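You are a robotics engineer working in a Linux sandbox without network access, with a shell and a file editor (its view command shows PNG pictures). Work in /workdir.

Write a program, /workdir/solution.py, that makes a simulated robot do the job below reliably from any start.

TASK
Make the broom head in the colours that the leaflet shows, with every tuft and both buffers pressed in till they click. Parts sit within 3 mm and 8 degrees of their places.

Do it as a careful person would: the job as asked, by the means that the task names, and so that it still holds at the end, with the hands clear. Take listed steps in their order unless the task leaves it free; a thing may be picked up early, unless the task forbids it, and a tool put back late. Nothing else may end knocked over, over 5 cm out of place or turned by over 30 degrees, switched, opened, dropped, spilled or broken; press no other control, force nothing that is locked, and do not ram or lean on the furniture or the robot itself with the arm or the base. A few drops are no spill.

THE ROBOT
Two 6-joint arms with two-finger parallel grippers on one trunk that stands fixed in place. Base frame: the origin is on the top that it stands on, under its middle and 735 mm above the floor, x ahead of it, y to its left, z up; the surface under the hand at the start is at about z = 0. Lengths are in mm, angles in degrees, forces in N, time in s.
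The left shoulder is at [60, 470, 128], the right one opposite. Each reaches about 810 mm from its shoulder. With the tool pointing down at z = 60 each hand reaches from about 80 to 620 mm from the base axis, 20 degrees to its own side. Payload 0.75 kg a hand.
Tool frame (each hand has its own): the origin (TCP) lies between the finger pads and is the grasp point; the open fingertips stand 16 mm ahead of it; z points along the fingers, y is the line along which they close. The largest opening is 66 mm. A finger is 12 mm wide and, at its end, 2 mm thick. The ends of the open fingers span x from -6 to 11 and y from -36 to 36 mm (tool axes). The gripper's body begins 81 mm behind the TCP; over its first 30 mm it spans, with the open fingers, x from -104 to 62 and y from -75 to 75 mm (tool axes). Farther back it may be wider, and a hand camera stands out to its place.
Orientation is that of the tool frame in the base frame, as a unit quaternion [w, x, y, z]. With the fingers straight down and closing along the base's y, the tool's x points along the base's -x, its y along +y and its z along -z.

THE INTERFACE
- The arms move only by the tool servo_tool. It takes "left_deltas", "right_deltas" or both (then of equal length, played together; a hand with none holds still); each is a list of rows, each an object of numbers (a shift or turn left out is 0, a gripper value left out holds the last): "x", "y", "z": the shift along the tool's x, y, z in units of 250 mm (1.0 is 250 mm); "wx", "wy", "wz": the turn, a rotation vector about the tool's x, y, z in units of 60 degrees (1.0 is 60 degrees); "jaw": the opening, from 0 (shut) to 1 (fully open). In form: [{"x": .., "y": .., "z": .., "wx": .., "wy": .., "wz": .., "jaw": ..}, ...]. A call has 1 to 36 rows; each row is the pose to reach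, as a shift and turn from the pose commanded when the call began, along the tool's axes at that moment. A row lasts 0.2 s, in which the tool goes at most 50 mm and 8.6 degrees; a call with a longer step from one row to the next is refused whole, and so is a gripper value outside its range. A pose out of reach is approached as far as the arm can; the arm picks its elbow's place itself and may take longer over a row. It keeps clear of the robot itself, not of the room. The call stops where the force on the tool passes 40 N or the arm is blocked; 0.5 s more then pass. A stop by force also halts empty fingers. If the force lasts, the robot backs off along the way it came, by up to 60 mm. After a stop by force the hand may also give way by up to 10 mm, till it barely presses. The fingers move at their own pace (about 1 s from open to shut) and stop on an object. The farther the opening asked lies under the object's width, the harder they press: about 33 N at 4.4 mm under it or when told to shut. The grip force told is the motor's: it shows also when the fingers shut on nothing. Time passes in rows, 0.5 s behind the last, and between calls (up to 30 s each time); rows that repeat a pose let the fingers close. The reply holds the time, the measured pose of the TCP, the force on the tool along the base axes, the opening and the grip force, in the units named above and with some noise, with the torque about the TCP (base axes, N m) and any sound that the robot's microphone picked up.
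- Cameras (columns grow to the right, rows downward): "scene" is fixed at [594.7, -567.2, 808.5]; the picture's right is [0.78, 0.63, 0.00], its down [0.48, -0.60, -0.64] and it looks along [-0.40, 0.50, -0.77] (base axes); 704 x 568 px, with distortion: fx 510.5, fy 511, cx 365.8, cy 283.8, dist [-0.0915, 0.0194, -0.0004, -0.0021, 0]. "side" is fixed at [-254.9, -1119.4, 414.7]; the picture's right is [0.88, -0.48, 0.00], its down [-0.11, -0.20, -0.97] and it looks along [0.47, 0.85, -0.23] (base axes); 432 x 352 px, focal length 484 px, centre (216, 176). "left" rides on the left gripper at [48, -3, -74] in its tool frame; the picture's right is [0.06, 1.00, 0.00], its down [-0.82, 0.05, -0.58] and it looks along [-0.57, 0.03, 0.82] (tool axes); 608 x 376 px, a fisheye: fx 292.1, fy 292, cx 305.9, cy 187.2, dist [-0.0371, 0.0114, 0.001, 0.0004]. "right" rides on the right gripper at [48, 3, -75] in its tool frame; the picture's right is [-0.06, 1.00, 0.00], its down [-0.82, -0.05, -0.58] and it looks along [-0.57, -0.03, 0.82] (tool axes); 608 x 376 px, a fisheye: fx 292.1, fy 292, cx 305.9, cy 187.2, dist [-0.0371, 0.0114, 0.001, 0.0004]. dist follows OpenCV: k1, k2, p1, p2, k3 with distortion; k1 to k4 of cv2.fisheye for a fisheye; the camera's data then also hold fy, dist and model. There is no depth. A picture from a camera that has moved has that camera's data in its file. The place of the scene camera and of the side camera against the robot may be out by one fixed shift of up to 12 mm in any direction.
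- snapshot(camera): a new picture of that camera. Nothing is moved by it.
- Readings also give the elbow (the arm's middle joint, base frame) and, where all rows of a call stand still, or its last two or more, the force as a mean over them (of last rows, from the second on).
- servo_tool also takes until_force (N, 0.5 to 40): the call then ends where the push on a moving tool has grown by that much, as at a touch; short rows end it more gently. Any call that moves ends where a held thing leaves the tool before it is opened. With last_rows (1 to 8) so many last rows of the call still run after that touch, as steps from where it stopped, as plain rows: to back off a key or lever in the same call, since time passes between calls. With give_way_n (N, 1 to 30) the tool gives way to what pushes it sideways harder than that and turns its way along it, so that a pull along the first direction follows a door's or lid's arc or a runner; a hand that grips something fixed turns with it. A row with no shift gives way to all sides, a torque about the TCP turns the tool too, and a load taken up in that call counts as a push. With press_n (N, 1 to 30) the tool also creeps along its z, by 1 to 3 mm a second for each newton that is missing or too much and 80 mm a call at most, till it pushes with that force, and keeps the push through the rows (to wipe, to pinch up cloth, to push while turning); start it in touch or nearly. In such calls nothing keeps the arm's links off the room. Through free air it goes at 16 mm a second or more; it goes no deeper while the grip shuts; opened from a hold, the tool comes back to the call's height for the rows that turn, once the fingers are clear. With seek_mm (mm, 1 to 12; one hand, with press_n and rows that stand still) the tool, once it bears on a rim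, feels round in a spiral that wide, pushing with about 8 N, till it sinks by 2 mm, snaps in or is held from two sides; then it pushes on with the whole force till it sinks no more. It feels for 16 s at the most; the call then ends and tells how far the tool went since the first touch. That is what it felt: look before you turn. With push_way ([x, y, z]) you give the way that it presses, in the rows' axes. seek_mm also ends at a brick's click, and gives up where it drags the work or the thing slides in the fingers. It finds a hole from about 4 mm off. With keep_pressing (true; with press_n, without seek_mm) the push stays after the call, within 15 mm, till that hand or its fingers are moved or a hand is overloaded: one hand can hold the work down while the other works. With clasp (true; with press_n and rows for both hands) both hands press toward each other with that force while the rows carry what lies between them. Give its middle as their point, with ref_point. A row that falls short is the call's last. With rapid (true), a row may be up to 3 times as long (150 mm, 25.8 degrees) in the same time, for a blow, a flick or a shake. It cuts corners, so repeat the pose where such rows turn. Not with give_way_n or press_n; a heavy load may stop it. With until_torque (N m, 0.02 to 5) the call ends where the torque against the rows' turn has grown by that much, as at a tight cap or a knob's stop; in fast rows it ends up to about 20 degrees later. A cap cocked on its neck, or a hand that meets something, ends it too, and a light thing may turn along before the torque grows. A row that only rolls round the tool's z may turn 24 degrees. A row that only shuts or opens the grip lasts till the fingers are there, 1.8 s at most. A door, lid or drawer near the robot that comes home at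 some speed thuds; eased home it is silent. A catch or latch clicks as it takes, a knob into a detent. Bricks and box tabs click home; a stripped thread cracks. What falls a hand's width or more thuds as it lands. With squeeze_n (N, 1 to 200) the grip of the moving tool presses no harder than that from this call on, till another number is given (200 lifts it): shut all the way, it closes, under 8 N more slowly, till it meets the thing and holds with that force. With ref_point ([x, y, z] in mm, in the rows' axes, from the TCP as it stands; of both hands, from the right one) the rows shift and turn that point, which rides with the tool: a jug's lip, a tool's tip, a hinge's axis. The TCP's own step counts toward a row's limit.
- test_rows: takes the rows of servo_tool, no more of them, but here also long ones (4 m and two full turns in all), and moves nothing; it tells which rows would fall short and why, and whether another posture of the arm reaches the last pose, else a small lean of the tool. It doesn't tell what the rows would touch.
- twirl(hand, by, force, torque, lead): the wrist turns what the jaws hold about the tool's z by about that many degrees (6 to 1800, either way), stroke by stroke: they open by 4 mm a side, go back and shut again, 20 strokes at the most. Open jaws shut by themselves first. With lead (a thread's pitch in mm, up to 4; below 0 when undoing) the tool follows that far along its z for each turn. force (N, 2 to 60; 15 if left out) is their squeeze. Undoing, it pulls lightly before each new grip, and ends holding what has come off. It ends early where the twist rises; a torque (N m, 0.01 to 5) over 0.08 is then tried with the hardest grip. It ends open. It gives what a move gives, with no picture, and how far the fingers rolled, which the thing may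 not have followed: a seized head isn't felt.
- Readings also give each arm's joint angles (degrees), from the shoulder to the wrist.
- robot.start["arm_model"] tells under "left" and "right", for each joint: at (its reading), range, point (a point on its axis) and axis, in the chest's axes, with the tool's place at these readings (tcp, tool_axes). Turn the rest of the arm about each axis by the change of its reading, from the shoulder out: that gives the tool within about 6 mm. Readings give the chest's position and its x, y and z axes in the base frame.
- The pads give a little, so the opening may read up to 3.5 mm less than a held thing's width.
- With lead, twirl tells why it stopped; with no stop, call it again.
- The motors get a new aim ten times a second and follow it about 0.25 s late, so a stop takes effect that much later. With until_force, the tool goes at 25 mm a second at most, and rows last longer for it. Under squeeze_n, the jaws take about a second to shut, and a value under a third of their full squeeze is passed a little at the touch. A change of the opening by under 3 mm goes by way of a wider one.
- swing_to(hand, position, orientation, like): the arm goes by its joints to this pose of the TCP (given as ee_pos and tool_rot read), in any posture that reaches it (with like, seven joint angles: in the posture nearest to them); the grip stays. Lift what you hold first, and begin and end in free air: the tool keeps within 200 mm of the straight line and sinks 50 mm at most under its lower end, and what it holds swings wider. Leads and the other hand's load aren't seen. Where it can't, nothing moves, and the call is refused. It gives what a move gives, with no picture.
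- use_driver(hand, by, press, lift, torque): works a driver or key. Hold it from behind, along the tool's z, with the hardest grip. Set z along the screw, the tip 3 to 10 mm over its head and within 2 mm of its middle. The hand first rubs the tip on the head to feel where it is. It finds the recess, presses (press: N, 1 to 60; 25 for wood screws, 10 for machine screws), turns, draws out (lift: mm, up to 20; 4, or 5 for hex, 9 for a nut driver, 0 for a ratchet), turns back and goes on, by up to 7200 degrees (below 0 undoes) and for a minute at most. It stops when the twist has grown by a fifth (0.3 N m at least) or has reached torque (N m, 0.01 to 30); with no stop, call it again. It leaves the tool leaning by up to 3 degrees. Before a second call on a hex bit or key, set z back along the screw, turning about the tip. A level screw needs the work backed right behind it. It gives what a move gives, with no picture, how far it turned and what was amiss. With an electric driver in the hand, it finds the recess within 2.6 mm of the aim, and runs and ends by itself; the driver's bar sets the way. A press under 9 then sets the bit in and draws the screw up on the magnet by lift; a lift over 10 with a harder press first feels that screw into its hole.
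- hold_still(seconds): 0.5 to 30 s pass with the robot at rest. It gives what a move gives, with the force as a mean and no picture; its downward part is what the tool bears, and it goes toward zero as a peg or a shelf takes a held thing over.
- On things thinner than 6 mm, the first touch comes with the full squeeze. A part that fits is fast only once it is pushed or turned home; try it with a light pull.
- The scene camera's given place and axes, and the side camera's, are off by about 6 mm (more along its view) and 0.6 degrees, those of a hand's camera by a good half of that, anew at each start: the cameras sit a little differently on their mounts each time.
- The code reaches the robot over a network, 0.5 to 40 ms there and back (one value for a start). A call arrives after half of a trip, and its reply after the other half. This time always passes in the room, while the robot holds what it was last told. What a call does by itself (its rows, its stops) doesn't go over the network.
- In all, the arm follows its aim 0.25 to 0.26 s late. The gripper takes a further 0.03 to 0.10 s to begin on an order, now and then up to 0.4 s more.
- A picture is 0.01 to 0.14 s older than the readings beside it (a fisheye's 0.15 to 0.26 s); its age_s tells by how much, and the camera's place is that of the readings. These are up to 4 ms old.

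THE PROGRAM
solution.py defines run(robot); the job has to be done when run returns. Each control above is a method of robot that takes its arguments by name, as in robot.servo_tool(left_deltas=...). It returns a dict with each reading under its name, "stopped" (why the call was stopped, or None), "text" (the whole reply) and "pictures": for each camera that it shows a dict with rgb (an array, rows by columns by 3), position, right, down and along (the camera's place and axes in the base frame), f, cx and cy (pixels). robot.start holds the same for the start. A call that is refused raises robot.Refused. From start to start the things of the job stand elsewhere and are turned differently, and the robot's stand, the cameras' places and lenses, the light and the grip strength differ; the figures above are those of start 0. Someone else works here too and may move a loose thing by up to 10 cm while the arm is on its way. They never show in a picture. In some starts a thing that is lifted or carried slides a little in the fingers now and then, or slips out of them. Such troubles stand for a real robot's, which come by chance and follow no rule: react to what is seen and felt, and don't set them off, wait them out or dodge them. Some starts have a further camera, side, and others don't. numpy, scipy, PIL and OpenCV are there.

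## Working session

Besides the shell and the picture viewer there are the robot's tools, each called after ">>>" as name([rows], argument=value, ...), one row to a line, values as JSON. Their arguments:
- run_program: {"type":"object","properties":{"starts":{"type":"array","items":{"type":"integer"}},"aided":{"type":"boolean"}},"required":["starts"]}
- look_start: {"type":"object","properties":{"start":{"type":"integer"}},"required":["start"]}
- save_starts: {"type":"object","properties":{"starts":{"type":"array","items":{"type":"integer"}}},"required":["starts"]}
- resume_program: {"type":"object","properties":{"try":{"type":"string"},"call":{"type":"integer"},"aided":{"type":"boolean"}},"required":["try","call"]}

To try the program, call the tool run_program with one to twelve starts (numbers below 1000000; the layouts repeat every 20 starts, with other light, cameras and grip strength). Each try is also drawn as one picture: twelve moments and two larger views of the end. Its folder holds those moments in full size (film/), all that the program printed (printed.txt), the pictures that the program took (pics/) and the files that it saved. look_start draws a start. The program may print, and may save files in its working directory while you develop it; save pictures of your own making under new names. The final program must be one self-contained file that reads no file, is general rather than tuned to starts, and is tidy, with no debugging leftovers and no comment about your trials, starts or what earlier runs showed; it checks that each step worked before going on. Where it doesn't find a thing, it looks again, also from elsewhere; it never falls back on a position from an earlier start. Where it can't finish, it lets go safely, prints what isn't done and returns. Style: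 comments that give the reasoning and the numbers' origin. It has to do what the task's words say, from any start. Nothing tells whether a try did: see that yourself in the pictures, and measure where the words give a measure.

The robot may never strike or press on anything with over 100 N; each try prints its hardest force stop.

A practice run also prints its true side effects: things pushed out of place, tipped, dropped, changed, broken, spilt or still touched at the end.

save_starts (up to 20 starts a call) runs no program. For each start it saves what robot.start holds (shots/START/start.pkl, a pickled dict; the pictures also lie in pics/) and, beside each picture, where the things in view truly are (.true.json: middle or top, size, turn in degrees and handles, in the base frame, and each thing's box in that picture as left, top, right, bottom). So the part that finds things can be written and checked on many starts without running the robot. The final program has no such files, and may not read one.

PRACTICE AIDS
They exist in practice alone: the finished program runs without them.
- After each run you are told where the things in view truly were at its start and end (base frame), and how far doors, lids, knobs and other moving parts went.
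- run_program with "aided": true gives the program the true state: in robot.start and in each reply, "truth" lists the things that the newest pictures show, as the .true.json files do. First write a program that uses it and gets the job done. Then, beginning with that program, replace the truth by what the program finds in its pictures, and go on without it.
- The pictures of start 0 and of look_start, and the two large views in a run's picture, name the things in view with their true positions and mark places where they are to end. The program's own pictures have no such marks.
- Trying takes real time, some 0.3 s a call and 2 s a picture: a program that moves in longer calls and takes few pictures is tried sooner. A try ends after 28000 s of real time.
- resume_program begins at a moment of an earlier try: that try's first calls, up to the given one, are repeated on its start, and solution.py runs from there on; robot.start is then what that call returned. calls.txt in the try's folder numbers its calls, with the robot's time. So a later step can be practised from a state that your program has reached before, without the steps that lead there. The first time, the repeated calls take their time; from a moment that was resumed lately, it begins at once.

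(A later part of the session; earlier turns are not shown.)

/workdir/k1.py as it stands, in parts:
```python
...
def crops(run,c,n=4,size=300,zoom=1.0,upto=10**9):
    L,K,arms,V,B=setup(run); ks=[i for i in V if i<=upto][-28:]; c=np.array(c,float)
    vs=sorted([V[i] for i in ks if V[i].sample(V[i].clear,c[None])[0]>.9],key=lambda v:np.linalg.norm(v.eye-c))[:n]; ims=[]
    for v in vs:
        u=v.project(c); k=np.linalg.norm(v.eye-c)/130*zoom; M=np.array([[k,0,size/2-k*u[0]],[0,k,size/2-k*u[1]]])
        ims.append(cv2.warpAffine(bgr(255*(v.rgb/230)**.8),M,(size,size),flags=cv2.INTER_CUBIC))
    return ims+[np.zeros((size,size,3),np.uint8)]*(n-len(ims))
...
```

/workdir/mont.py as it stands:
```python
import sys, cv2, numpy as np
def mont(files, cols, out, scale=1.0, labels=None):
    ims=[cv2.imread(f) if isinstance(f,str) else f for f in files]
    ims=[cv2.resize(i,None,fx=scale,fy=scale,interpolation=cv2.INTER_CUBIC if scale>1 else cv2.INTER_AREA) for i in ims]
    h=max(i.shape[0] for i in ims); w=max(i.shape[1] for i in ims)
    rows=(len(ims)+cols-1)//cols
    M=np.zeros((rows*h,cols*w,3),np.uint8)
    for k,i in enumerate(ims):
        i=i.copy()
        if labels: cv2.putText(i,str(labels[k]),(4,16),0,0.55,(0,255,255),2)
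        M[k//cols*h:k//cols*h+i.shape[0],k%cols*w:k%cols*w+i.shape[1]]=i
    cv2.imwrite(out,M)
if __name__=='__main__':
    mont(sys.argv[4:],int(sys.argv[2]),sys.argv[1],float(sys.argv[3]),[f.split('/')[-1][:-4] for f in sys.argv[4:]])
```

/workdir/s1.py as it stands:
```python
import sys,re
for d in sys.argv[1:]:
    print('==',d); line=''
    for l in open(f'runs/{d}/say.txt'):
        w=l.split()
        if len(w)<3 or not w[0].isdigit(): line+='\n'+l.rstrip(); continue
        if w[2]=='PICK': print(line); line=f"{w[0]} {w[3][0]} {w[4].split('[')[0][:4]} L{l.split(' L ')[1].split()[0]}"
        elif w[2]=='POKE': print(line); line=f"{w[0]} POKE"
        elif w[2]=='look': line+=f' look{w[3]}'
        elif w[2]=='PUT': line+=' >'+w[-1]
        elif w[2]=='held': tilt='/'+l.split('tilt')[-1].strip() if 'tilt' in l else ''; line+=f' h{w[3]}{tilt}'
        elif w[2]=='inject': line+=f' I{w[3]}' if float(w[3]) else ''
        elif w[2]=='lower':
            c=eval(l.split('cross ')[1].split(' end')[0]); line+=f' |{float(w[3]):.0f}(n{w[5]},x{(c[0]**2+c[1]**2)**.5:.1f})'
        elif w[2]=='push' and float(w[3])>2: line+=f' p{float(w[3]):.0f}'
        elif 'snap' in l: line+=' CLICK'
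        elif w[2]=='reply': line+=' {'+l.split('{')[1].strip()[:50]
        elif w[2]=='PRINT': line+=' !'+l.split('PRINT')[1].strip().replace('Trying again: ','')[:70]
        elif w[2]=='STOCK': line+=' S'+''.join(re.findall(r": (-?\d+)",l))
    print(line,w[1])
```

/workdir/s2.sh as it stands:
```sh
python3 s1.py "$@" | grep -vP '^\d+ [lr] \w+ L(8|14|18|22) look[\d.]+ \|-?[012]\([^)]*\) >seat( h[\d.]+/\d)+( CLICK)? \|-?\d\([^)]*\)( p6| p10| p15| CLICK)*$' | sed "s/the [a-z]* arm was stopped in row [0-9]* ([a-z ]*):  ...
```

>>> run_program(starts=[51,52,53,54,55,56,57,58,59,60,61,62], aided=true)

```text
start 51: the program ran to its end; ended at 1100 s after 817 calls; force stops 0; side effects: none; picture: runs/026_start51/film.png
truly, at the start (base frame, mm): cream tuft middle [331.0, -43.0, 52.0], turned -78.0 degrees; cream tuft middle [283.0, 235.0, 52.0], turned -170.0 degrees; cream tuft middle [343.0, -481.0, 10.0], turned 177.0 degrees; cream tuft middle [477.0, 304.0, 52.0], turned 84.0 degrees; cream tuft middle [446.0, 242.0, 52.0], turned 148.0 degrees; cream tuft middle [362.0, 362.0, 52.0], turned -2.0 degrees; golden tuft middle [453.0, -311.0, 52.0], turned -23.0 degrees; golden tuft middle [441.0, 53.0, 52.0], turned 66.0 degrees; golden tuft middle [439.0, 1.0, 52.0], turned -99.0 degrees; golden tuft middle [366.0, -111.0, 52.0], turned 22.0 degrees; dark brown tuft middle [478.0, 174.0, 52.0], turned -59.0 degrees; dark brown tuft middle [355.0, -235.0, 52.0], turned -2.0 degrees; dark brown tuft middle [484.0, -32.0, 52.0], turned 21.0 degrees; dark brown tuft middle [466.0, 109.0, 52.0], turned -148.0 degrees; rubber buffer middle [481.0, -146.0, 20.0], turned 22.0 degrees; rubber buffer middle [449.0, -82.0, 20.0], turned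 -176.0 degrees
truly, at the end (base frame, mm): cream tuft middle [280.0, -75.0, 62.0], turned -168.0 degrees; cream tuft middle [238.0, -35.0, 62.0], turned 99.0 degrees; cream tuft middle [280.0, -35.0, 62.0], turned -101.0 degrees; cream tuft middle [238.0, 5.0, 62.0], turned 144.0 degrees; cream tuft middle [238.0, -75.0, 62.0], turned 132.0 degrees; cream tuft middle [280.0, 5.0, 62.0], turned -123.0 degrees; golden tuft middle [280.0, -115.0, 62.0], turned 6.0 degrees; golden tuft middle [280.0, 45.0, 62.0], turned 66.0 degrees; golden tuft middle [238.0, 45.0, 62.0], turned -145.0 degrees; golden tuft middle [238.0, -115.0, 62.0], turned -10.0 degrees; dark brown tuft middle [280.0, 85.0, 62.0], turned -90.0 degrees; dark brown tuft middle [280.0, -155.0, 62.0], turned 89.0 degrees; dark brown tuft middle [238.0, -155.0, 62.0], turned 21.0 degrees; dark brown tuft middle [238.0, 85.0, 62.0], turned 167.0 degrees; rubber buffer middle [259.0, -198.0, 30.0], turned 18.0 degrees; rubber buffer middle [259.0, 128.0, 30.0], turned -42.0 degrees
817 Done: all tufts and both buffers clicked home.

start 52: the program ran to its end; ended at 847 s after 667 calls; force stops 0; side effects: none; picture: runs/026_start52/film.png
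truly, at the start (base frame, mm): cream tuft middle [422.0, 74.0, 52.0], turned 76.0 degrees; cream tuft middle [275.0, 317.0, 52.0], turned -63.0 degrees; cream tuft middle [419.0, -140.0, 52.0], turned -67.0 degrees; cream tuft middle [267.0, 188.0, 52.0], turned 20.0 degrees; cream tuft middle [481.0, 192.0, 52.0], turned 25.0 degrees; cream tuft middle [272.0, 232.0, 52.0], turned 5.0 degrees; golden tuft middle [321.0, -345.0, 52.0], turned 75.0 degrees; golden tuft middle [311.0, -281.0, 52.0], turned 77.0 degrees; golden tuft middle [370.0, -430.0, 52.0], turned -7.0 degrees; golden tuft middle [490.0, -261.0, 52.0], turned 14.0 degrees; dark brown tuft middle [383.0, 29.0, 52.0], turned -152.0 degrees; dark brown tuft middle [263.0, -248.0, 52.0], turned -157.0 degrees; dark brown tuft middle [465.0, -129.0, 52.0], turned -171.0 degrees; dark brown tuft middle [426.0, 341.0, 52.0], turned -63.0 degrees; rubber buffer middle [428.0, -59.0, 20.0], turned -34.0 degrees; rubber buffer middle [433.0, 6.0, 20.0], turned 97.0 degrees
truly, at the end (base frame, mm): cream tuft middle [280.0, -75.0, 62.0], turned 136.0 degrees; cream tuft middle [280.0, 5.0, 62.0], turned -63.0 degrees; cream tuft middle [280.0, -35.0, 62.0], turned -174.0 degrees; cream tuft middle [238.0, -35.0, 62.0], turned 39.0 degrees; cream tuft middle [238.0, -75.0, 62.0], turned -34.0 degrees; cream tuft middle [238.0, 5.0, 62.0], turned 96.0 degrees; golden tuft middle [238.0, 45.0, 62.0], turned 89.0 degrees; golden tuft middle [238.0, -115.0, 62.0], turned 135.0 degrees; golden tuft middle [280.0, -115.0, 62.0], turned 113.0 degrees; golden tuft middle [280.0, 45.0, 62.0], turned 105.0 degrees; dark brown tuft middle [238.0, 85.0, 62.0], turned -136.0 degrees; dark brown tuft middle [280.0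, -155.0, 62.0], turned -68.0 degrees; dark brown tuft middle [238.0, -155.0, 62.0], turned -171.0 degrees; dark brown tuft middle [280.0, 85.0, 62.0], turned -95.0 degrees; rubber buffer middle [260.0, -198.0, 30.0], turned -7.0 degrees; rubber buffer middle [259.0, 128.0, 30.0], turned 51.0 degrees
667 Done: all tufts and both buffers clicked home.

start 53: the program ran to its end; ended at 1219 s after 912 calls; force stops 0; side effects: none; picture: runs/026_start53/film.png
truly, at the start (base frame, mm): cream tuft middle [327.0, 395.0, 52.0], turned -3.0 degrees; cream tuft middle [411.0, 212.0, 52.0], turned -13.0 degrees; cream tuft middle [435.0, -206.0, 52.0], turned 103.0 degrees; cream tuft middle [413.0, 134.0, 52.0], turned -26.0 degrees; cream tuft middle [391.0, 364.0, 52.0], turned 122.0 degrees; cream tuft middle [413.0, 271.0, 52.0], turned -137.0 degrees; golden tuft middle [411.0, -363.0, 52.0], turned 178.0 degrees; golden tuft middle [242.0, -207.0, 52.0], turned -128.0 degrees; golden tuft middle [318.0, 64.0, 52.0], turned -86.0 degrees; golden tuft middle [362.0, -87.0, 52.0], turned 80.0 degrees; dark brown tuft middle [258.0, 402.0, 52.0], turned -45.0 degrees; dark brown tuft middle [422.0, -36.0, 52.0], turned -82.0 degrees; dark brown tuft middle [440.0, -303.0, 52.0], turned -44.0 degrees; dark brown tuft middle [293.0, 20.0, 52.0], turned 0.0 degrees; rubber buffer middle [372.0, 70.0, 20.0], turned -175.0 degrees; rubber buffer middle [417.0, -137.0, 20.0], turned -42.0 degrees
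truly, at the end (base frame, mm): cream tuft middle [230.0, 55.0, 62.0], turned -50.0 degrees; cream tuft middle [188.0, -25.0, 62.0], turned 60.0 degrees; cream tuft middle [188.0, 15.0, 62.0], turned 114.0 degrees; cream tuft middle [230.0, 15.0, 62.0], turned -88.0 degrees; cream tuft middle [188.0, 55.0, 62.0], turned 89.0 degrees; cream tuft middle [230.0, -25.0, 62.0], turned -167.0 degrees; golden tuft middle [230.0, -65.0, 62.0], turned -153.0 degrees; golden tuft middle [188.0, -65.0, 62.0], turned 39.0 degrees; golden tuft middle [230.0, 95.0, 62.0], turned -71.0 degrees; golden tuft middle [188.0, 95.0, 62.0], turned 107.0 degrees; dark brown tuft middle [230.0, 135.0, 62.0], turned 163.0 degrees; dark brown tuft middle [189.0, -105.0, 62.0], turned -83.0 degrees; dark brown tuft middle [231.0, -105.0, 62.0], turned 72.0 degrees; dark brown tuft middle [188.0, 135.0, 62.0], turned 31.0 degrees; rubber buffer middle [209.0, 178.0, 30.0], turned 167.0 degrees; rubber buffer middle [210.0, -148.0, 30.0], turned -43.0 degrees
226 Trying again: the right arm was stopped in row 15 (right hand): the held thing left the tool; the commanded pose is now the measured one
469 Trying again: the right arm was stopped in row 9 (right hand): the held thing left the tool; the commanded pose is now the measured one
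912 Done: all tufts and both buffers clicked home.

start 54: the program ran to its end; ended at 885 s after 680 calls; force stops 0; side effects: none; picture: runs/026_start54/film.png
truly, at the start (base frame, mm): cream tuft middle [330.0, 71.0, 52.0], turned -76.0 degrees; cream tuft middle [456.0, 285.0, 52.0], turned -85.0 degrees; cream tuft middle [459.0, -315.0, 52.0], turned -56.0 degrees; cream tuft middle [401.0, 448.0, 52.0], turned -60.0 degrees; cream tuft middle [456.0, 224.0, 52.0], turned -18.0 degrees; cream tuft middle [344.0, 476.0, 40.0], turned 80.0 degrees; golden tuft middle [341.0, -15.0, 52.0], turned -82.0 degrees; golden tuft middle [433.0, 169.0, 52.0], turned 173.0 degrees; golden tuft middle [289.0, -148.0, 52.0], turned 149.0 degrees; golden tuft middle [463.0, -161.0, 52.0], turned -102.0 degrees; dark brown tuft middle [406.0, 24.0, 52.0], turned 121.0 degrees; dark brown tuft middle [276.0, -219.0, 52.0], turned -97.0 degrees; dark brown tuft middle [308.0, -322.0, 52.0], turned 41.0 degrees; dark brown tuft middle [292.0, 277.0, 52.0], turned 50.0 degrees; rubber buffer middle [430.0, 87.0, 20.0], turned -153.0 degrees; rubber buffer middle [330.0, 142.0, 20.0], turned -98.0 degrees
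truly, at the end (base frame, mm): cream tuft middle [280.0, 65.0, 62.0], turned 57.0 degrees; cream tuft middle [238.0, 25.0, 62.0], turned -26.0 degrees; cream tuft middle [280.0, 25.0, 62.0], turned -56.0 degrees; cream tuft middle [238.0, 105.0, 62.0], turned -108.0 degrees; cream tuft middle [238.0, 65.0, 62.0], turned -43.0 degrees; cream tuft middle [280.0, 105.0, 62.0], turned 66.0 degrees; golden tuft middle [238.0, 145.0, 62.0], turned -158.0 degrees; golden tuft middle [280.0, 145.0, 62.0], turned 141.0 degrees; golden tuft middle [239.0, -15.0, 62.0], turned 89.0 degrees; golden tuft middle [281.0, -15.0, 62.0], turned -41.0 degrees; dark brown tuft middle [238.0, 185.0, 62.0], turned 136.0 degrees; dark brown tuft middle [239.0, -55.0, 62.0], turned -55.0 degrees; dark brown tuft middle [281.0, -55.0, 62.0], turned 40.0 degrees; dark brown tuft middle [280.0, 185.0, 62.0], turned 50.0 degrees; rubber buffer middle [260.0, -98.0, 30.0], turned -168.0 degrees; rubber buffer middle [259.0, 228.0, 30.0], turned -8.0 degrees
680 Done: all tufts and both buffers clicked home.

start 55: the program ran to its end; ended at 1209 s after 863 calls; force stops 0; side effects: none; picture: runs/026_start55/film.png
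truly, at the start (base frame, mm): cream tuft middle [353.0, 372.0, 52.0], turned -119.0 degrees; cream tuft middle [279.0, 409.0, 52.0], turned -140.0 degrees; cream tuft middle [364.0, -46.0, 52.0], turned -149.0 degrees; cream tuft middle [411.0, 71.0, 52.0], turned -64.0 degrees; cream tuft middle [349.0, 84.0, 52.0], turned -32.0 degrees; cream tuft middle [411.0, 351.0, 52.0], turned 159.0 degrees; golden tuft middle [385.0, -346.0, 52.0], turned -101.0 degrees; golden tuft middle [296.0, -57.0, 52.0], turned -168.0 degrees; golden tuft middle [433.0, -190.0, 52.0], turned 146.0 degrees; golden tuft middle [411.0, -256.0, 52.0], turned -29.0 degrees; dark brown tuft middle [224.0, 235.0, 52.0], turned 110.0 degrees; dark brown tuft middle [433.0, -118.0, 52.0], turned -152.0 degrees; dark brown tuft middle [259.0, -339.0, 52.0], turned 74.0 degrees; dark brown tuft middle [262.0, 343.0, 52.0], turned 88.0 degrees; rubber buffer middle [318.0, 9.0, 20.0], turned 138.0 degrees; rubber buffer middle [237.0, -219.0, 20.0], turned -135.0 degrees
truly, at the end (base frame, mm): cream tuft middle [188.0, 55.0, 62.0], turned -61.0 degrees; cream tuft middle [230.0, 55.0, 62.0], turned -172.0 degrees; cream tuft middle [189.0, -25.0, 62.0], turned 180.0 degrees; cream tuft middle [231.0, 15.0, 62.0], turned -111.0 degrees; cream tuft middle [231.0, -25.0, 62.0], turned -94.0 degrees; cream tuft middle [189.0, 15.0, 62.0], turned -91.0 degrees; golden tuft middle [231.0, -65.0, 62.0], turned -87.0 degrees; golden tuft middle [230.0, 95.0, 62.0], turned 146.0 degrees; golden tuft middle [189.0, -65.0, 62.0], turned 115.0 degrees; golden tuft middle [188.0, 95.0, 62.0], turned -14.0 degrees; dark brown tuft middle [188.0, 135.0, 62.0], turned 19.0 degrees; dark brown tuft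 middle [189.0, -105.0, 62.0], turned -169.0 degrees; dark brown tuft middle [231.0, -105.0, 62.0], turned 58.0 degrees; dark brown tuft middle [230.0, 135.0, 62.0], turned -33.0 degrees; rubber buffer middle [209.0, 178.0, 30.0], turned -150.0 degrees; rubber buffer middle [210.0, -148.0, 30.0], turned -166.0 degrees
190 Trying again: the left arm was stopped in row 15 (left hand): the held thing left the tool; the commanded pose is now the measured one
362 Trying again: the fingers did not close on the cream part
863 Done: all tufts and both buffers clicked home.

start 56: the program ran to its end; ended at 1301 s after 928 calls; force stops 0; side effects: none; picture: runs/026_start56/film.png
truly, at the start (base frame, mm): cream tuft middle [404.0, 281.0, 52.0], turned 103.0 degrees; cream tuft middle [387.0, 78.0, 52.0], turned 121.0 degrees; cream tuft middle [373.0, -376.0, 52.0], turned -75.0 degrees; cream tuft middle [369.0, 10.0, 52.0], turned -127.0 degrees; cream tuft middle [249.0, 398.0, 52.0], turned -146.0 degrees; cream tuft middle [352.0, 371.0, 52.0], turned 86.0 degrees; golden tuft middle [422.0, -312.0, 52.0], turned -2.0 degrees; golden tuft middle [417.0, -245.0, 52.0], turned -41.0 degrees; golden tuft middle [418.0, -137.0, 52.0], turned -73.0 degrees; golden tuft middle [335.0, -87.0, 52.0], turned 90.0 degrees; dark brown tuft middle [415.0, 328.0, 52.0], turned -148.0 degrees; dark brown tuft middle [319.0, -431.0, 10.0], turned 168.0 degrees; dark brown tuft middle [248.0, -204.0, 52.0], turned 23.0 degrees; dark brown tuft middle [437.0, 128.0, 52.0], turned 24.0 degrees; rubber buffer middle [252.0, 327.0, 20.0], turned 53.0 degrees; rubber buffer middle [243.0, 250.0, 20.0], turned 129.0 degrees
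truly, at the end (base frame, mm): cream tuft middle [189.0, -25.0, 62.0], turned -167.0 degrees; cream tuft middle [230.0, 15.0, 62.0], turned 75.0 degrees; cream tuft middle [231.0, -25.0, 62.0], turned 76.0 degrees; cream tuft middle [188.0, 15.0, 62.0], turned -157.0 degrees; cream tuft middle [230.0, 55.0, 62.0], turned 34.0 degrees; cream tuft middle [188.0, 55.0, 62.0], turned 56.0 degrees; golden tuft middle [230.0, 95.0, 62.0], turned -179.0 degrees; golden tuft middle [231.0, -65.0, 62.0], turned -28.0 degrees; golden tuft middle [188.0, 95.0, 62.0], turned -44.0 degrees; golden tuft middle [189.0, -65.0, 62.0], turned 43.0 degrees; dark brown tuft middle [230.0, 135.0, 62.0], turned 89.0 degrees; dark brown tuft middle [189.0, -105.0, 62.0], turned -35.0 degrees; dark brown tuft middle [231.0, -105.0, 62.0], turned 9.0 degrees; dark brown tuft middle [188.0, 135.0, 62.0], turned 39.0 degrees; rubber buffer middle [209.0, 178.0, 30.0], turned -85.0 degrees; rubber buffer middle [210.0, -148.0, 30.0], turned 159.0 degrees
326 Trying again: the right arm was stopped in row 18 (right hand): the held thing left the tool; the commanded pose is now the measured one
928 Done: all tufts and both buffers clicked home.

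start 57: the program ran to its end; ended at 1069 s after 791 calls; force stops 0; side effects: none; picture: runs/026_start57/film.png
truly, at the start (base frame, mm): cream tuft middle [412.0, -139.0, 52.0], turned 31.0 degrees; cream tuft middle [370.0, 402.0, 27.0], turned -168.0 degrees; cream tuft middle [433.0, -52.0, 52.0], turned -178.0 degrees; cream tuft middle [250.0, 280.0, 52.0], turned -117.0 degrees; cream tuft middle [435.0, 312.0, 52.0], turned 65.0 degrees; cream tuft middle [293.0, 356.0, 52.0], turned -177.0 degrees; golden tuft middle [360.0, -49.0, 52.0], turned 97.0 degrees; golden tuft middle [361.0, 66.0, 52.0], turned -117.0 degrees; golden tuft middle [441.0, -297.0, 52.0], turned 152.0 degrees; golden tuft middle [430.0, 52.0, 52.0], turned -44.0 degrees; dark brown tuft middle [412.0, 217.0, 52.0], turned 13.0 degrees; dark brown tuft middle [250.0, -241.0, 52.0], turned 122.0 degrees; dark brown tuft middle [413.0, -186.0, 52.0], turned -159.0 degrees; dark brown tuft middle [418.0, 151.0, 52.0], turned 146.0 degrees; rubber buffer middle [318.0, -124.0, 20.0], turned -161.0 degrees; rubber buffer middle [252.0, -296.0, 20.0], turned -96.0 degrees
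truly, at the end (base frame, mm): cream tuft middle [230.0, -75.0, 62.0], turned 106.0 degrees; cream tuft middle [188.0, -34.0, 62.0], turned 21.0 degrees; cream tuft middle [230.0, -35.0, 62.0], turned -148.0 degrees; cream tuft middle [188.0, -74.0, 62.0], turned -88.0 degrees; cream tuft middle [188.0, 6.0, 62.0], turned 50.0 degrees; cream tuft middle [230.0, 5.0, 62.0], turned 152.0 degrees; golden tuft middle [188.0, -114.0, 62.0], turned 81.0 degrees; golden tuft middle [230.0, 45.0, 62.0], turned -164.0 degrees; golden tuft middle [230.0, -115.0, 62.0], turned 168.0 degrees; golden tuft middle [188.0, 46.0, 62.0], turned -56.0 degrees; dark brown tuft middle [230.0, 85.0, 62.0], turned -15.0 degrees; dark brown tuft middle [230.0, -155.0, 62.0], turned 106.0 degrees; dark brown tuft middle [188.0, -154.0, 62.0], turned -114.0 degrees; dark brown tuft middle [188.0, 86.0, 62.0], turned 101.0 degrees; rubber buffer middle [209.0, 128.0, 30.0], turned 162.0 degrees; rubber buffer middle [209.0, -198.0, 30.0], turned -127.0 degrees
791 Done: all tufts and both buffers clicked home.

start 58: the program ran to its end; ended at 1249 s after 908 calls; force stops 0; side effects: none; picture: runs/026_start58/film.png
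truly, at the start (base frame, mm): cream tuft middle [208.0, 173.0, 52.0], turned -41.0 degrees; cream tuft middle [368.0, 341.0, 52.0], turned 131.0 degrees; cream tuft middle [228.0, -294.0, 52.0], turned 103.0 degrees; cream tuft middle [237.0, 236.0, 52.0], turned 4.0 degrees; cream tuft middle [420.0, 188.0, 52.0], turned -73.0 degrees; cream tuft middle [412.0, 3.0, 52.0], turned -65.0 degrees; golden tuft middle [405.0, -89.0, 52.0], turned 22.0 degrees; golden tuft middle [408.0, 81.0, 52.0], turned -142.0 degrees; golden tuft middle [317.0, -394.0, 52.0], turned 2.0 degrees; golden tuft middle [436.0, -222.0, 52.0], turned 135.0 degrees; dark brown tuft middle [423.0, 267.0, 52.0], turned 85.0 degrees; dark brown tuft middle [339.0, -32.0, 52.0], turned 76.0 degrees; dark brown tuft middle [393.0, -273.0, 52.0], turned 57.0 degrees; dark brown tuft middle [401.0, 128.0, 52.0], turned -22.0 degrees; rubber buffer middle [351.0, 32.0, 20.0], turned 63.0 degrees; rubber buffer middle [279.0, 44.0, 20.0], turned 89.0 degrees
truly, at the end (base frame, mm): cream tuft middle [189.0, -75.0, 62.0], turned 36.0 degrees; cream tuft middle [230.0, 5.0, 62.0], turned -7.0 degrees; cream tuft middle [231.0, -75.0, 62.0], turned -121.0 degrees; cream tuft middle [188.0, 5.0, 62.0], turned 109.0 degrees; cream tuft middle [230.0, -35.0, 62.0], turned -76.0 degrees; cream tuft middle [188.0, -35.0, 62.0], turned -95.0 degrees; golden tuft middle [231.0, -115.0, 62.0], turned 66.0 degrees; golden tuft middle [230.0, 45.0, 62.0], turned -156.0 degrees; golden tuft middle [189.0, -115.0, 62.0], turned -167.0 degrees; golden tuft middle [188.0, 45.0, 62.0], turned -77.0 degrees; dark brown tuft middle [230.0, 85.0, 62.0], turned -20.0 degrees; dark brown tuft middle [189.0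, -155.0, 62.0], turned 106.0 degrees; dark brown tuft middle [231.0, -155.0, 62.0], turned 72.0 degrees; dark brown tuft middle [188.0, 85.0, 62.0], turned -22.0 degrees; rubber buffer middle [210.0, -198.0, 30.0], turned 77.0 degrees; rubber buffer middle [209.0, 128.0, 30.0], turned 178.0 degrees
333 Trying again: the right arm was stopped in row 8 (right hand): the held thing left the tool; the commanded pose is now the measured one
388 Trying again: the right arm was stopped in row 15 (right hand): the held thing left the tool; the commanded pose is now the measured one
908 Done: all tufts and both buffers clicked home.

start 59: the program ran to its end; ended at 1210 s after 836 calls; force stops 0; side effects: none; picture: runs/026_start59/film.png
truly, at the start (base frame, mm): cream tuft middle [391.0, 396.0, 52.0], turned -22.0 degrees; cream tuft middle [245.0, 349.0, 52.0], turned 91.0 degrees; cream tuft middle [455.0, -244.0, 52.0], turned 125.0 degrees; cream tuft middle [386.0, 456.0, 52.0], turned 121.0 degrees; cream tuft middle [288.0, 441.0, 52.0], turned -82.0 degrees; cream tuft middle [241.0, 276.0, 52.0], turned -3.0 degrees; golden tuft middle [289.0, -304.0, 52.0], turned 61.0 degrees; golden tuft middle [302.0, 5.0, 52.0], turned -92.0 degrees; golden tuft middle [354.0, -7.0, 52.0], turned 25.0 degrees; golden tuft middle [434.0, 127.0, 52.0], turned 38.0 degrees; dark brown tuft middle [401.0, 299.0, 52.0], turned 85.0 degrees; dark brown tuft middle [415.0, -292.0, 52.0], turned -61.0 degrees; dark brown tuft middle [244.0, -217.0, 52.0], turned 146.0 degrees; dark brown tuft middle [454.0, 396.0, 52.0], turned -97.0 degrees; rubber buffer middle [431.0, 54.0, 20.0], turned 177.0 degrees; rubber buffer middle [420.0, -102.0,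 20.0], turned 75.0 degrees
truly, at the end (base frame, mm): cream tuft middle [230.0, 25.0, 62.0], turned -172.0 degrees; cream tuft middle [230.0, 65.0, 62.0], turned 105.0 degrees; cream tuft middle [188.0, 25.0, 62.0], turned 64.0 degrees; cream tuft middle [231.0, 105.0, 62.0], turned 59.0 degrees; cream tuft middle [189.0, 105.0, 62.0], turned -144.0 degrees; cream tuft middle [188.0, 65.0, 62.0], turned -108.0 degrees; golden tuft middle [230.0, -15.0, 62.0], turned 61.0 degrees; golden tuft middle [274.0, -46.0, 22.0], turned 173.0 degrees; golden tuft middle [231.0, 145.0, 62.0], turned -51.0 degrees; golden tuft middle [189.0, 145.0, 62.0], turned 53.0 degrees; dark brown tuft middle [401.0, 299.0, 52.0], turned 85.0 degrees; dark brown tuft middle [415.0, -292.0, 52.0], turned -61.0 degrees; dark brown tuft middle [244.0, -217.0, 52.0], turned 146.0 degrees; dark brown tuft middle [454.0, 396.0, 52.0], turned -97.0 degrees; rubber buffer middle [431.0, 54.0, 20.0], turned 177.0 degrees; rubber buffer middle [420.0, -102.0, 20.0], turned 75.0 degrees
416 Trying again: the right arm was stopped in row 10 (right hand): the held thing left the tool; the commanded pose is now the measured one
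481 Trying again: something is in the fingers' way to the golden part
525 Trying again: no golden part is found that can be brought to a seat
569 Trying again: no golden part is found that can be brought to a seat
613 Trying again: no golden part is found that can be brought to a seat
657 Trying again: no golden part is found that can be brought to a seat
701 Trying again: no golden part is found that can be brought to a seat
745 Trying again: no golden part is found that can be brought to a seat
789 Trying again: no golden part is found that can be brought to a seat
833 Stopped: no golden part is found that can be brought to a seat
836 Not done: 1 golden part(s) are not set.
836 Not done: 4 dark part(s) are not set.
836 Not done: 2 buffer part(s) are not set.

start 60: the program ran to its end; ended at 1366 s after 957 calls; force stops 0; side effects: none; picture: runs/026_start60/film.png
truly, at the start (base frame, mm): cream tuft middle [442.0, 222.0, 52.0], turned -105.0 degrees; cream tuft middle [431.0, 50.0, 52.0], turned -146.0 degrees; cream tuft middle [492.0, -181.0, 52.0], turned 169.0 degrees; cream tuft middle [389.0, 356.0, 52.0], turned -37.0 degrees; cream tuft middle [277.0, 340.0, 52.0], turned -142.0 degrees; cream tuft middle [489.0, 203.0, 52.0], turned -110.0 degrees; golden tuft middle [475.0, -134.0, 52.0], turned 113.0 degrees; golden tuft middle [426.0, -136.0, 52.0], turned 140.0 degrees; golden tuft middle [291.0, -349.0, 52.0], turned -60.0 degrees; golden tuft middle [508.0, -299.0, 52.0], turned -86.0 degrees; dark brown tuft middle [419.0, 3.0, 52.0], turned 23.0 degrees; dark brown tuft middle [422.0, -411.0, 52.0], turned 90.0 degrees; dark brown tuft middle [336.0, -424.0, 52.0], turned -122.0 degrees; dark brown tuft middle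 [322.0, 185.0, 52.0], turned -77.0 degrees; rubber buffer middle [288.0, 245.0, 20.0], turned -88.0 degrees; rubber buffer middle [316.0, -281.0, 20.0], turned 147.0 degrees
truly, at the end (base frame, mm): cream tuft middle [238.0, 5.0, 62.0], turned -106.0 degrees; cream tuft middle [280.0, -35.0, 62.0], turned 84.0 degrees; cream tuft middle [280.0, -75.0, 62.0], turned 79.0 degrees; cream tuft middle [238.0, -35.0, 62.0], turned -105.0 degrees; cream tuft middle [280.0, 5.0, 62.0], turned 97.0 degrees; cream tuft middle [238.0, -75.0, 62.0], turned -171.0 degrees; golden tuft middle [238.0, 45.0, 62.0], turned 23.0 degrees; golden tuft middle [238.0, -115.0, 62.0], turned 171.0 degrees; golden tuft middle [280.0, -115.0, 62.0], turned -62.0 degrees; golden tuft middle [280.0, 45.0, 62.0], turned -10.0 degrees; dark brown tuft middle [238.0, 85.0, 62.0], turned 23.0 degrees; dark brown tuft middle [238.0, -155.0, 62.0], turned 172.0 degrees; dark brown tuft middle [280.0, -155.0, 62.0], turned 15.0 degrees; dark brown tuft middle [280.0, 85.0, 62.0], turned -77.0 degrees; rubber buffer middle [259.0, 128.0, 30.0], turned -73.0 degrees; rubber buffer middle [259.0, -198.0, 30.0], turned -108.0 degrees
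135 Trying again: the left arm was stopped in row 8 (left hand): the held thing left the tool; the commanded pose is now the measured one
315 Trying again: the left arm was stopped in row 10 (left hand): the held thing left the tool; the commanded pose is now the measured one
534 Trying again: the cream part is not properly in the hand
535 Trying again: the left arm was stopped in row 1 (left hand): the held thing left the tool; the commanded pose is now the measured one
957 Done: all tufts and both buffers clicked home.

start 61: the program ran to its end; ended at 1052 s after 793 calls; force stops 0; side effects: none; picture: runs/026_start61/film.png
truly, at the start (base frame, mm): cream tuft middle [458.0, 313.0, 52.0], turned -128.0 degrees; cream tuft middle [315.0, 377.0, 40.0], turned 142.0 degrees; cream tuft middle [458.0, -361.0, 52.0], turned -156.0 degrees; cream tuft middle [460.0, 185.0, 52.0], turned -76.0 degrees; cream tuft middle [349.0, 62.0, 52.0], turned -77.0 degrees; cream tuft middle [294.0, 173.0, 52.0], turned -118.0 degrees; golden tuft middle [333.0, -135.0, 52.0], turned 41.0 degrees; golden tuft middle [360.0, -399.0, 52.0], turned 33.0 degrees; golden tuft middle [279.0, -382.0, 52.0], turned -132.0 degrees; golden tuft middle [465.0, -254.0, 52.0], turned 70.0 degrees; dark brown tuft middle [307.0, 238.0, 52.0], turned 71.0 degrees; dark brown tuft middle [327.0, -196.0, 52.0], turned 62.0 degrees; dark brown tuft middle [465.0, -121.0, 52.0], turned 85.0 degrees; dark brown tuft middle [468.0, 258.0, 52.0], turned 156.0 degrees; rubber buffer middle [374.0, -25.0, 20.0], turned 46.0 degrees; rubber buffer middle [289.0, -270.0, 20.0], turned -107.0 degrees
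truly, at the end (base frame, mm): cream tuft middle [238.0, 6.0, 62.0], turned -67.0 degrees; cream tuft middle [280.0, 6.0, 62.0], turned 160.0 degrees; cream tuft middle [280.0, -74.0, 62.0], turned -114.0 degrees; cream tuft middle [280.0, -34.0, 62.0], turned -152.0 degrees; cream tuft middle [238.0, -34.0, 62.0], turned -107.0 degrees; cream tuft middle [238.0, -74.0, 62.0], turned -57.0 degrees; golden tuft middle [280.0, -114.0, 62.0], turned 88.0 degrees; golden tuft middle [238.0, 46.0, 62.0], turned -101.0 degrees; golden tuft middle [238.0, -114.0, 62.0], turned -133.0 degrees; golden tuft middle [280.0, 46.0, 62.0], turned 176.0 degrees; dark brown tuft middle [238.0, 86.0, 62.0], turned -19.0 degrees; dark brown tuft middle [280.0, -154.0, 62.0], turned 153.0 degrees; dark brown tuft middle [238.0, -154.0, 62.0], turned 82.0 degrees; dark brown tuft middle [280.0, 86.0, 62.0], turned 109.0 degrees; rubber buffer middle [259.0, 129.0, 30.0], turned 45.0 degrees; rubber buffer middle [259.0, -197.0, 30.0], turned -126.0 degrees
322 Trying again: the right arm was stopped in row 9 (right hand): the held thing left the tool; the commanded pose is now the measured one
793 Done: all tufts and both buffers clicked home.

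start 62: the program ran to its end; ended at 1425 s after 1031 calls; force stops 0; side effects: none; picture: runs/026_start62/film.png
truly, at the start (base frame, mm): cream tuft middle [315.0, 30.0, 52.0], turned -79.0 degrees; cream tuft middle [290.0, 110.0, 52.0], turned 170.0 degrees; cream tuft middle [408.0, -75.0, 52.0], turned 79.0 degrees; cream tuft middle [435.0, 35.0, 52.0], turned 156.0 degrees; cream tuft middle [454.0, 342.0, 52.0], turned 130.0 degrees; cream tuft middle [321.0, 452.0, 25.0], turned 166.0 degrees; golden tuft middle [416.0, -357.0, 52.0], turned -175.0 degrees; golden tuft middle [273.0, -348.0, 52.0], turned -45.0 degrees; golden tuft middle [506.0, -305.0, 10.0], turned -104.0 degrees; golden tuft middle [375.0, 78.0, 52.0], turned 131.0 degrees; dark brown tuft middle [430.0, 267.0, 52.0], turned 114.0 degrees; dark brown tuft middle [346.0, -71.0, 52.0], turned 156.0 degrees; dark brown tuft middle [411.0, -278.0, 52.0], turned 69.0 degrees; dark brown tuft middle [225.0, 237.0, 52.0], turned 134.0 degrees; rubber buffer middle [428.0, -199.0, 20.0], turned -149.0 degrees; rubber buffer middle [437.0, 94.0, 20.0], turned 83.0 degrees
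truly, at the end (base frame, mm): cream tuft middle [231.0, 15.0, 62.0], turned -109.0 degrees; cream tuft middle [188.0, 55.0, 62.0], turned -101.0 degrees; cream tuft middle [231.0, -25.0, 62.0], turned -177.0 degrees; cream tuft middle [189.0, -25.0, 62.0], turned -144.0 degrees; cream tuft middle [230.0, 55.0, 62.0], turned 69.0 degrees; cream tuft middle [189.0, 15.0, 62.0], turned -24.0 degrees; golden tuft middle [231.0, -65.0, 62.0], turned -145.0 degrees; golden tuft middle [188.0, 95.0, 62.0], turned -45.0 degrees; golden tuft middle [189.0, -65.0, 62.0], turned 149.0 degrees; golden tuft middle [230.0, 95.0, 62.0], turned 38.0 degrees; dark brown tuft middle [230.0, 135.0, 62.0], turned 22.0 degrees; dark brown tuft middle [189.0, -105.0, 62.0], turned 139.0 degrees; dark brown tuft middle [231.0, -105.0, 62.0], turned 175.0 degrees; dark brown tuft middle [188.0, 135.0, 62.0], turned 42.0 degrees; rubber buffer middle [210.0, -148.0, 30.0], turned -153.0 degrees; rubber buffer middle [209.0, 178.0, 30.0], turned 87.0 degrees
649 Trying again: the golden part would not go in
1031 Done: all tufts and both buffers clicked home.
```

```bash
cd /workdir; ./s2.sh 026_start59 026_start62 026_start60 026_start55 026_start51 2>&1 | head -90
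```

```text
== 026_start59
 S0000
405 r gold L14 look0.98 |0(n3,x1.1) >seat !SLIP
460 r gold L-90M16 look1.06 |3(n13,x0.4) !something is in the fingers' way to the golden part S0000 !no golden plan S0000 !no golden plan S0000 !no golden plan S0000 !no golden plan S0000 !no golden plan S0000 !no golden plan S000
== 026_start62
 S0000
279 l crea L68 look0.86 |1(n6,x1.4) >lay0 |1(n5,x0.3)
307 l crea L42 look0.92 |-0(n4,x0.1) >rack h0.82/2 h0.77/3 |-0(n10,x1.5)
473 r gold L68 look1.08 |1(n5,x0.8) >lay0 |0(n6,x1.2)
501 r gold L42 look1.15 |-0(n4,x1.0) >rack h0.98/4 h0.99/5 |9(n9,x0.6) h0.94/8 h0.99/8 |9(n8,x1.1) h0.91/10 h0.95/9 |9(n8,x0.8) h0.89/10 h0.94/9 |9(n9,x0.1) h0.89/11 h0.9/9 |9(n8,x0.4) h0.84/11 h0.86/11 |9(n7,x0.7) h0.82/12 h0.82/
714 r gold L68 look1.1 |1(n4,x0.7) >lay0 |-0(n5,x0.7)
739 r gold L42 look1.15 |0(n3,x0.4) >rack h0.97/2 h1.01/2 |0(n10,x1.2)
962 l buff L8 look1.15 |0(n5,x0.3) >seat h0.98/1 |13(n10,x1.3) h0.97/10 CLICK |1(n15,x0.2) !Done: all tufts and both buffers clicked home. 1425s
== 026_start60
 S0000
123 l crea L14 look0.77 |1(n4,x0.6) >seat !SLIP
303 l crea L14 look1.0 |-2(n4,x0.4) >seat !SLIP
359 l crea L-90 look1.11 |-1(n3,x0.2) >lay0 |1(n5,x1.2)
382 l crea L42 look1.09 |0(n3,x1.1) >rack h0.75/6 h1.01/5 |2(n11,x0.3)
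446 l crea L-90M4 look1.25 |1(n12,x0.4) >lay40 |0(n18,x0.7)
491 l crea L-90 look1.15 |-2(n4,x0.7) >lay0 |1(n5,x0.7)
515 l crea L42 look1.01 |-1(n5,x0.8) >rack !the cream part is not properly in the hand !SLIP
579 l crea L48 look1.06 |1(n3,x1.0) >rack h0.87/4 h0.99/3 |1(n10,x0.2)
848 l dark L14 look0.96 |-3(n3,x0.4) >seat h0.94/1 h0.92/1 |-0(n10,x1.2) p6 CLICK p10
911 r buff L8 look1.14 |-0(n2,x0.8) >seat h0.98/2 CLICK |-0(n11,x1.6) !Done: all tufts and both buffers clicked home. 1366s
== 026_start55
 S0000
181 l crea L14 look0.99 |0(n2,x0.2) >seat !SLIP
320 l crea L68 look0.8
326 l crea L-110M4 look0.82 |0(n26,x1.0) !the fingers did not close on the cream part S0000
407 l crea L-90 look0.73
413 l crea L-70M5 look0.81 |0(n14,x1.1) >lay40 |30(n18,x1.1)
460 l crea L48 look0.75 |0(n4,x0.6) >rack h0.78/3 h0.78/3 |0(n10,x0.2)
769 r buff L8 look1.14 |0(n3,x1.0) >seat h0.96/0 |13(n8,x0.7) h0.98/1 CLICK |0(n11,x0.4)
813 l buff L8 look1.08 |-2(n4,x0.7) >seat h0.96/0 CLICK |1(n12,x0.1) !Done: all tufts and both buffers clicked home. 1209s
== 026_start51
 S0000
296 r crea L68 look1.15 |-0(n5,x0.4) >lay0 |1(n5,x0.3)
322 r crea L42 look0.85
328 r crea L48 look0.85 |1(n4,x0.4) >rack h0.83/2 h0.9/3 |2(n15,x0.5)
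688 r buff L8 look1.22 |-1(n6,x0.9) >seat h0.97/0 |14(n10,x0.7) h0.98/4 CLICK |1(n12,x0.4)
738 r buff L8 look1.2 |-1(n5,x0.1) >lay0 |1(n6,x1.1)
763 l buff L8 look1.13 |-1(n6,x0.6) >seat h1.0/0 CLICK |2(n15,x0.9) !Done: all tufts and both buffers clicked home. 1100s
```

```bash
cd /workdir && awk '$1>=416 && $1<=572' runs/026_start59/say.txt | cut -c1-260; cat k2.py; cat k1.py | head -40
```

```text
416 560s    reply servo_tool {'stopped': 'stopped in row 10 (right hand): the held thing left the tool; the commanded pose is now the measured one', 'heard': 'thud', 'stopped in row 10 (right hand)': 'the held thing left the tool; the commanded pose is now the
416 560s PRINT Trying again: the right arm was stopped in row 10 (right hand): the held thing left the tool; the commanded pose is now the measured one
460 610s STOCK {'cream': 0, 'golden': 0, 'dark': 0, 'buffer': 0} golden[273.9, -7.4, 20.6][-0.08, -1.0, 0.05]
460 610s PICK right golden[273.9, -7.4, 20.6][-0.08, -1.0, 0.05] L -90M16 q [59.0, -41.0, 60.0, 12.0, 79.0, -24.0]
466 639s   look 1.06 golden[273.3, -7.4, 18.3][-0.09, -0.99, 0.11] truth-[5.3, 1.1, -0.6] tilt 86 [0.3, 0.3, 0.4, 1.1, 1.1, 1.1, 0.7]
466 639s   makeshift 17.72 golden[-63.7, 0.0, 36.6][0.94, -0.0, -0.34] open 29.92 24.92 [263.7, -77.5, 38.1] [0.26, 0.22, -0.94] [-0.96, 0.06, -0.26]
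481 658s   lower 3.37 n 13 start [-4.9, 0.3, 22.6] cross [-0.4, 0.2, 9.8] end [2.3, 1.4, 3.4] F [3.1, -0.7, 7.5]
481 658s PRINT Trying again: something is in the fingers' way to the golden part
525 710s STOCK {'cream': 0, 'golden': 0, 'dark': 0, 'buffer': 0} golden[271.5, -6.0, 18.5][-0.04, -0.99, 0.09]
525 710s PRINT Trying again: no golden part is found that can be brought to a seat
569 780s STOCK {'cream': 0, 'golden': 0, 'dark': 0, 'buffer': 0} golden[271.8, -6.6, 18.9][-0.04, -1.0, 0.07]
569 780s PRINT Trying again: no golden part is found that can be brought to a seat
from dev import *
import time
def job_at(run,call=10**9):
    L,K=pickle.load(open(f'/workdir/runs/{run}/log.pkl','rb'))
    S=[k for i,t,k in K if t in('state','stock') and i<=call][-1]
    class R: start=L[0][2]
    j=Job(R)
    for a,e in zip(j.arms,S['err']): a.error=e
    j.calibration.stock=Plate(STOCK_HOLES,S['plates'][0]); j.bench=Bench(j.calibration.stock,j.arms); j.bench.sheet=S['sheet']; j.planner=Planner(j.bench,j.arms)
    j.seats=[Part(*p) for p in S['seats']]; j.placed=[j.seats[i] for i in S['placed']]; j.loose=[Part(*p) for p in S['loose']]
    return j
if __name__=='__main__':
    j=job_at('018_start4'); p=[p for p in j.loose if not p.upright][0]; print(p.foot,p.axis,j.bench.stock.place, j.bench.stock.local(p.foot))
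    arm=j.arms[1]
    for g in Grasp.all_for('cream')[4:]:
        place=p;held=g.held
        frame = rz(heading(place.axis)) @ ry(math.degrees(math.acos(min(1, place.axis[2]))))
        upright = shortest_turn(DOWN @ held.axis, UP) @ DOWN
        for roll in range(0,360,15):
            axes = frame @ rz(roll) @ upright; q=place.foot-axes@held.foot
            if axes[2,2]<-.3 and abs(axes[2,1])<.1: print(g.lean,roll,q,arm.aim(q,axes).round(),round(arm.strain(q,axes),2),round(arm.strain(np.r_[q[:2],OVER],axes),2),j.planner.crowding(q,axes,38.6,j.others(p)), j.planner.best_pose(arm,held,p,j.others(p))[0])
from h2 import *
# best views of a place in the last survey of a run
def crops(run,c,n=4,size=300,zoom=1.0,upto=10**9):
    L,K,arms,V,B=setup(run); ks=[i for i in V if i<=upto][-28:]; c=np.array(c,float)
    vs=sorted([V[i] for i in ks if V[i].sample(V[i].clear,c[None])[0]>.9],key=lambda v:np.linalg.norm(v.eye-c))[:n]; ims=[]
    for v in vs:
        u=v.project(c); k=np.linalg.norm(v.eye-c)/130*zoom; M=np.array([[k,0,size/2-k*u[0]],[0,k,size/2-k*u[1]]])
        ims.append(cv2.warpAffine(bgr(255*(v.rgb/230)**.8),M,(size,size),flags=cv2.INTER_CUBIC))
    return ims+[np.zeros((size,size,3),np.uint8)]*(n-len(ims))
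if __name__=='__main__':
    ims=[]
    for run,c in (('018_start1',(260,-53,105)),('018_start2',(220,-53,66)),('018_start4',(173,-337,22)),('018_start7',(357,111,22)),('018_start8',(270,-77,22)),('018_start17',(214,-28,46))):
        ims+=crops(run,c,2)
    mont(ims,4,'v/a.png')
```

```bash
cd /workdir && cat h2.py | head -40; cat dev.py | head -40; cat > r1.py <<'E'
from k1 import *
ims=crops('026_start59',(273,-46,22),6,400,0.9,upto=470)
mont(ims,3,'v/a.png')
E
python r1.py
```

```text
from dev import *
import sys
def draw(v,p,im,k=1,col=(0,255,0)):
    a=unit(np.cross(p.axis,[1,0,.1])); b=np.cross(p.axis,a)
    for h,r in (((0,PEG_R),(PEG_LENGTH,FERRULE_R),(FERRULE_TO,FERRULE_R),(HEAD_TO,HEAD_R)) if p.is_tuft else ((0,BUFFER_R),(16,BUFFER_R),(16,BORE_R))):
        for u in v.project(p.at(h)+ring(20)@np.array([a,b,p.axis])*r): cv2.circle(im,tuple(((u+.5)*k-.5).round().astype(int).tolist()),1,col,-1)
def dots(v,P,im,k,col):
    for u in v.project(P): cv2.circle(im,tuple(((u+.5)*k-.5).round().astype(int).tolist()),1,col,-1)
def setup(run):
    L,K=load(run); S=[k for k in K if k[1] in('state','stock')][0][2]; arms,V=views(L,S['err'])
    B=Bench(Plate(STOCK_HOLES,S['plates'][0]),list(arms.values())); B.sheet=S['sheet']; return L,K,arms,V,B
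if __name__=='__main__':
  ims=[]
  for run in sys.argv[1:]:
    L,K,arms,V,B=setup(run)
    for i,t,k in K:
        if t in('held',) and k['part'][0]=='buffer' and i<600:
            v=V[i]; im=cv2.resize(bgr(255*(v.rgb/220)**.55),None,fx=2,fy=2,interpolation=cv2.INTER_CUBIC); draw(v,Part(*k['part']),im,2)
            for pin in PINS: dots(v,B.stock.at([*pin,33-36])+ring(12)*3.6,im,2,(0,0,255))
            ims.append(im[230:630,420:820])
  mont(ims[:8],4,'v/a.png')
import glob,pickle,cv2,numpy as np,json
np.set_printoptions(suppress=True,linewidth=170,precision=2)
for f in sorted(glob.glob('/workdir/src/[a-z]_*.py')): exec(compile(open(f).read(),f,'exec'))
from mont import mont
def load(d):
    o=pickle.load(open(f'/workdir/runs/{d}/log.pkl','rb'))
    if isinstance(o,list): return [('snapshot' if r['tag']=='snap' else r['tag'],{},r) for r in o],[]
    import os
    files=iter(sorted((f for f in os.listdir(f'/workdir/runs/{d}/pics') if f.endswith('png') and not f.startswith('000')),key=lambda f:int(f.split('_')[0])))
    for n,k,r in o[0][1:]:
        for c,p in r.get('pictures',{}).items():
            if 'rgb' not in p:
                f=next(files); assert c in f; p['rgb']=cv2.imread(f'/workdir/runs/{d}/pics/{f}')[...,::-1].copy()
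    return o
def views(L,err=None):
    class R: start=L[0][2]
    arms={h:Arm(R,h) for h in('left','right')}; V={}
    if err is not None: arms['left'].error,arms['right'].error=[np.r_[e,np.zeros(17-len(e))] for e in err]
    for i,(n,k,r) in enumerate(L):
        if 'left_ee_pos' in r:
            for a in arms.values(): a.read(r)
        for h in arms:
            if h in r.get('pictures',{}) and i>0: V[i]=View(arms[h],r['pictures'][h])
    return arms,V
def bgr(a): return np.clip(a,0,255).astype(np.uint8)[...,::-1].copy()
def truth(s):
    T={}
    for c in ('scene','left','right','side'):
        for t in json.load(open(f'/workdir/shots/{s%20}/pics/000_{c}.true.json'))['things']: T[(t['name'],tuple(t['centre']))]=t
    return list(T.values())
def scene(s):
    L,K=load(s); C=pickle.load(open(f'/tmp/cal_{s}.pkl','rb')); arms,V=views(L,C['err'])
    T={}
    for n,k,r in L:
        for t in r.get('truth',[]): T[(t['name'],tuple(t['centre']))]=t
    return arms,list(V.values()),Plate(STOCK_HOLES,C['plates'][0]),[Plate(RACK_HOLES,p) for p in C['plates'][1:]],list(T.values())
```

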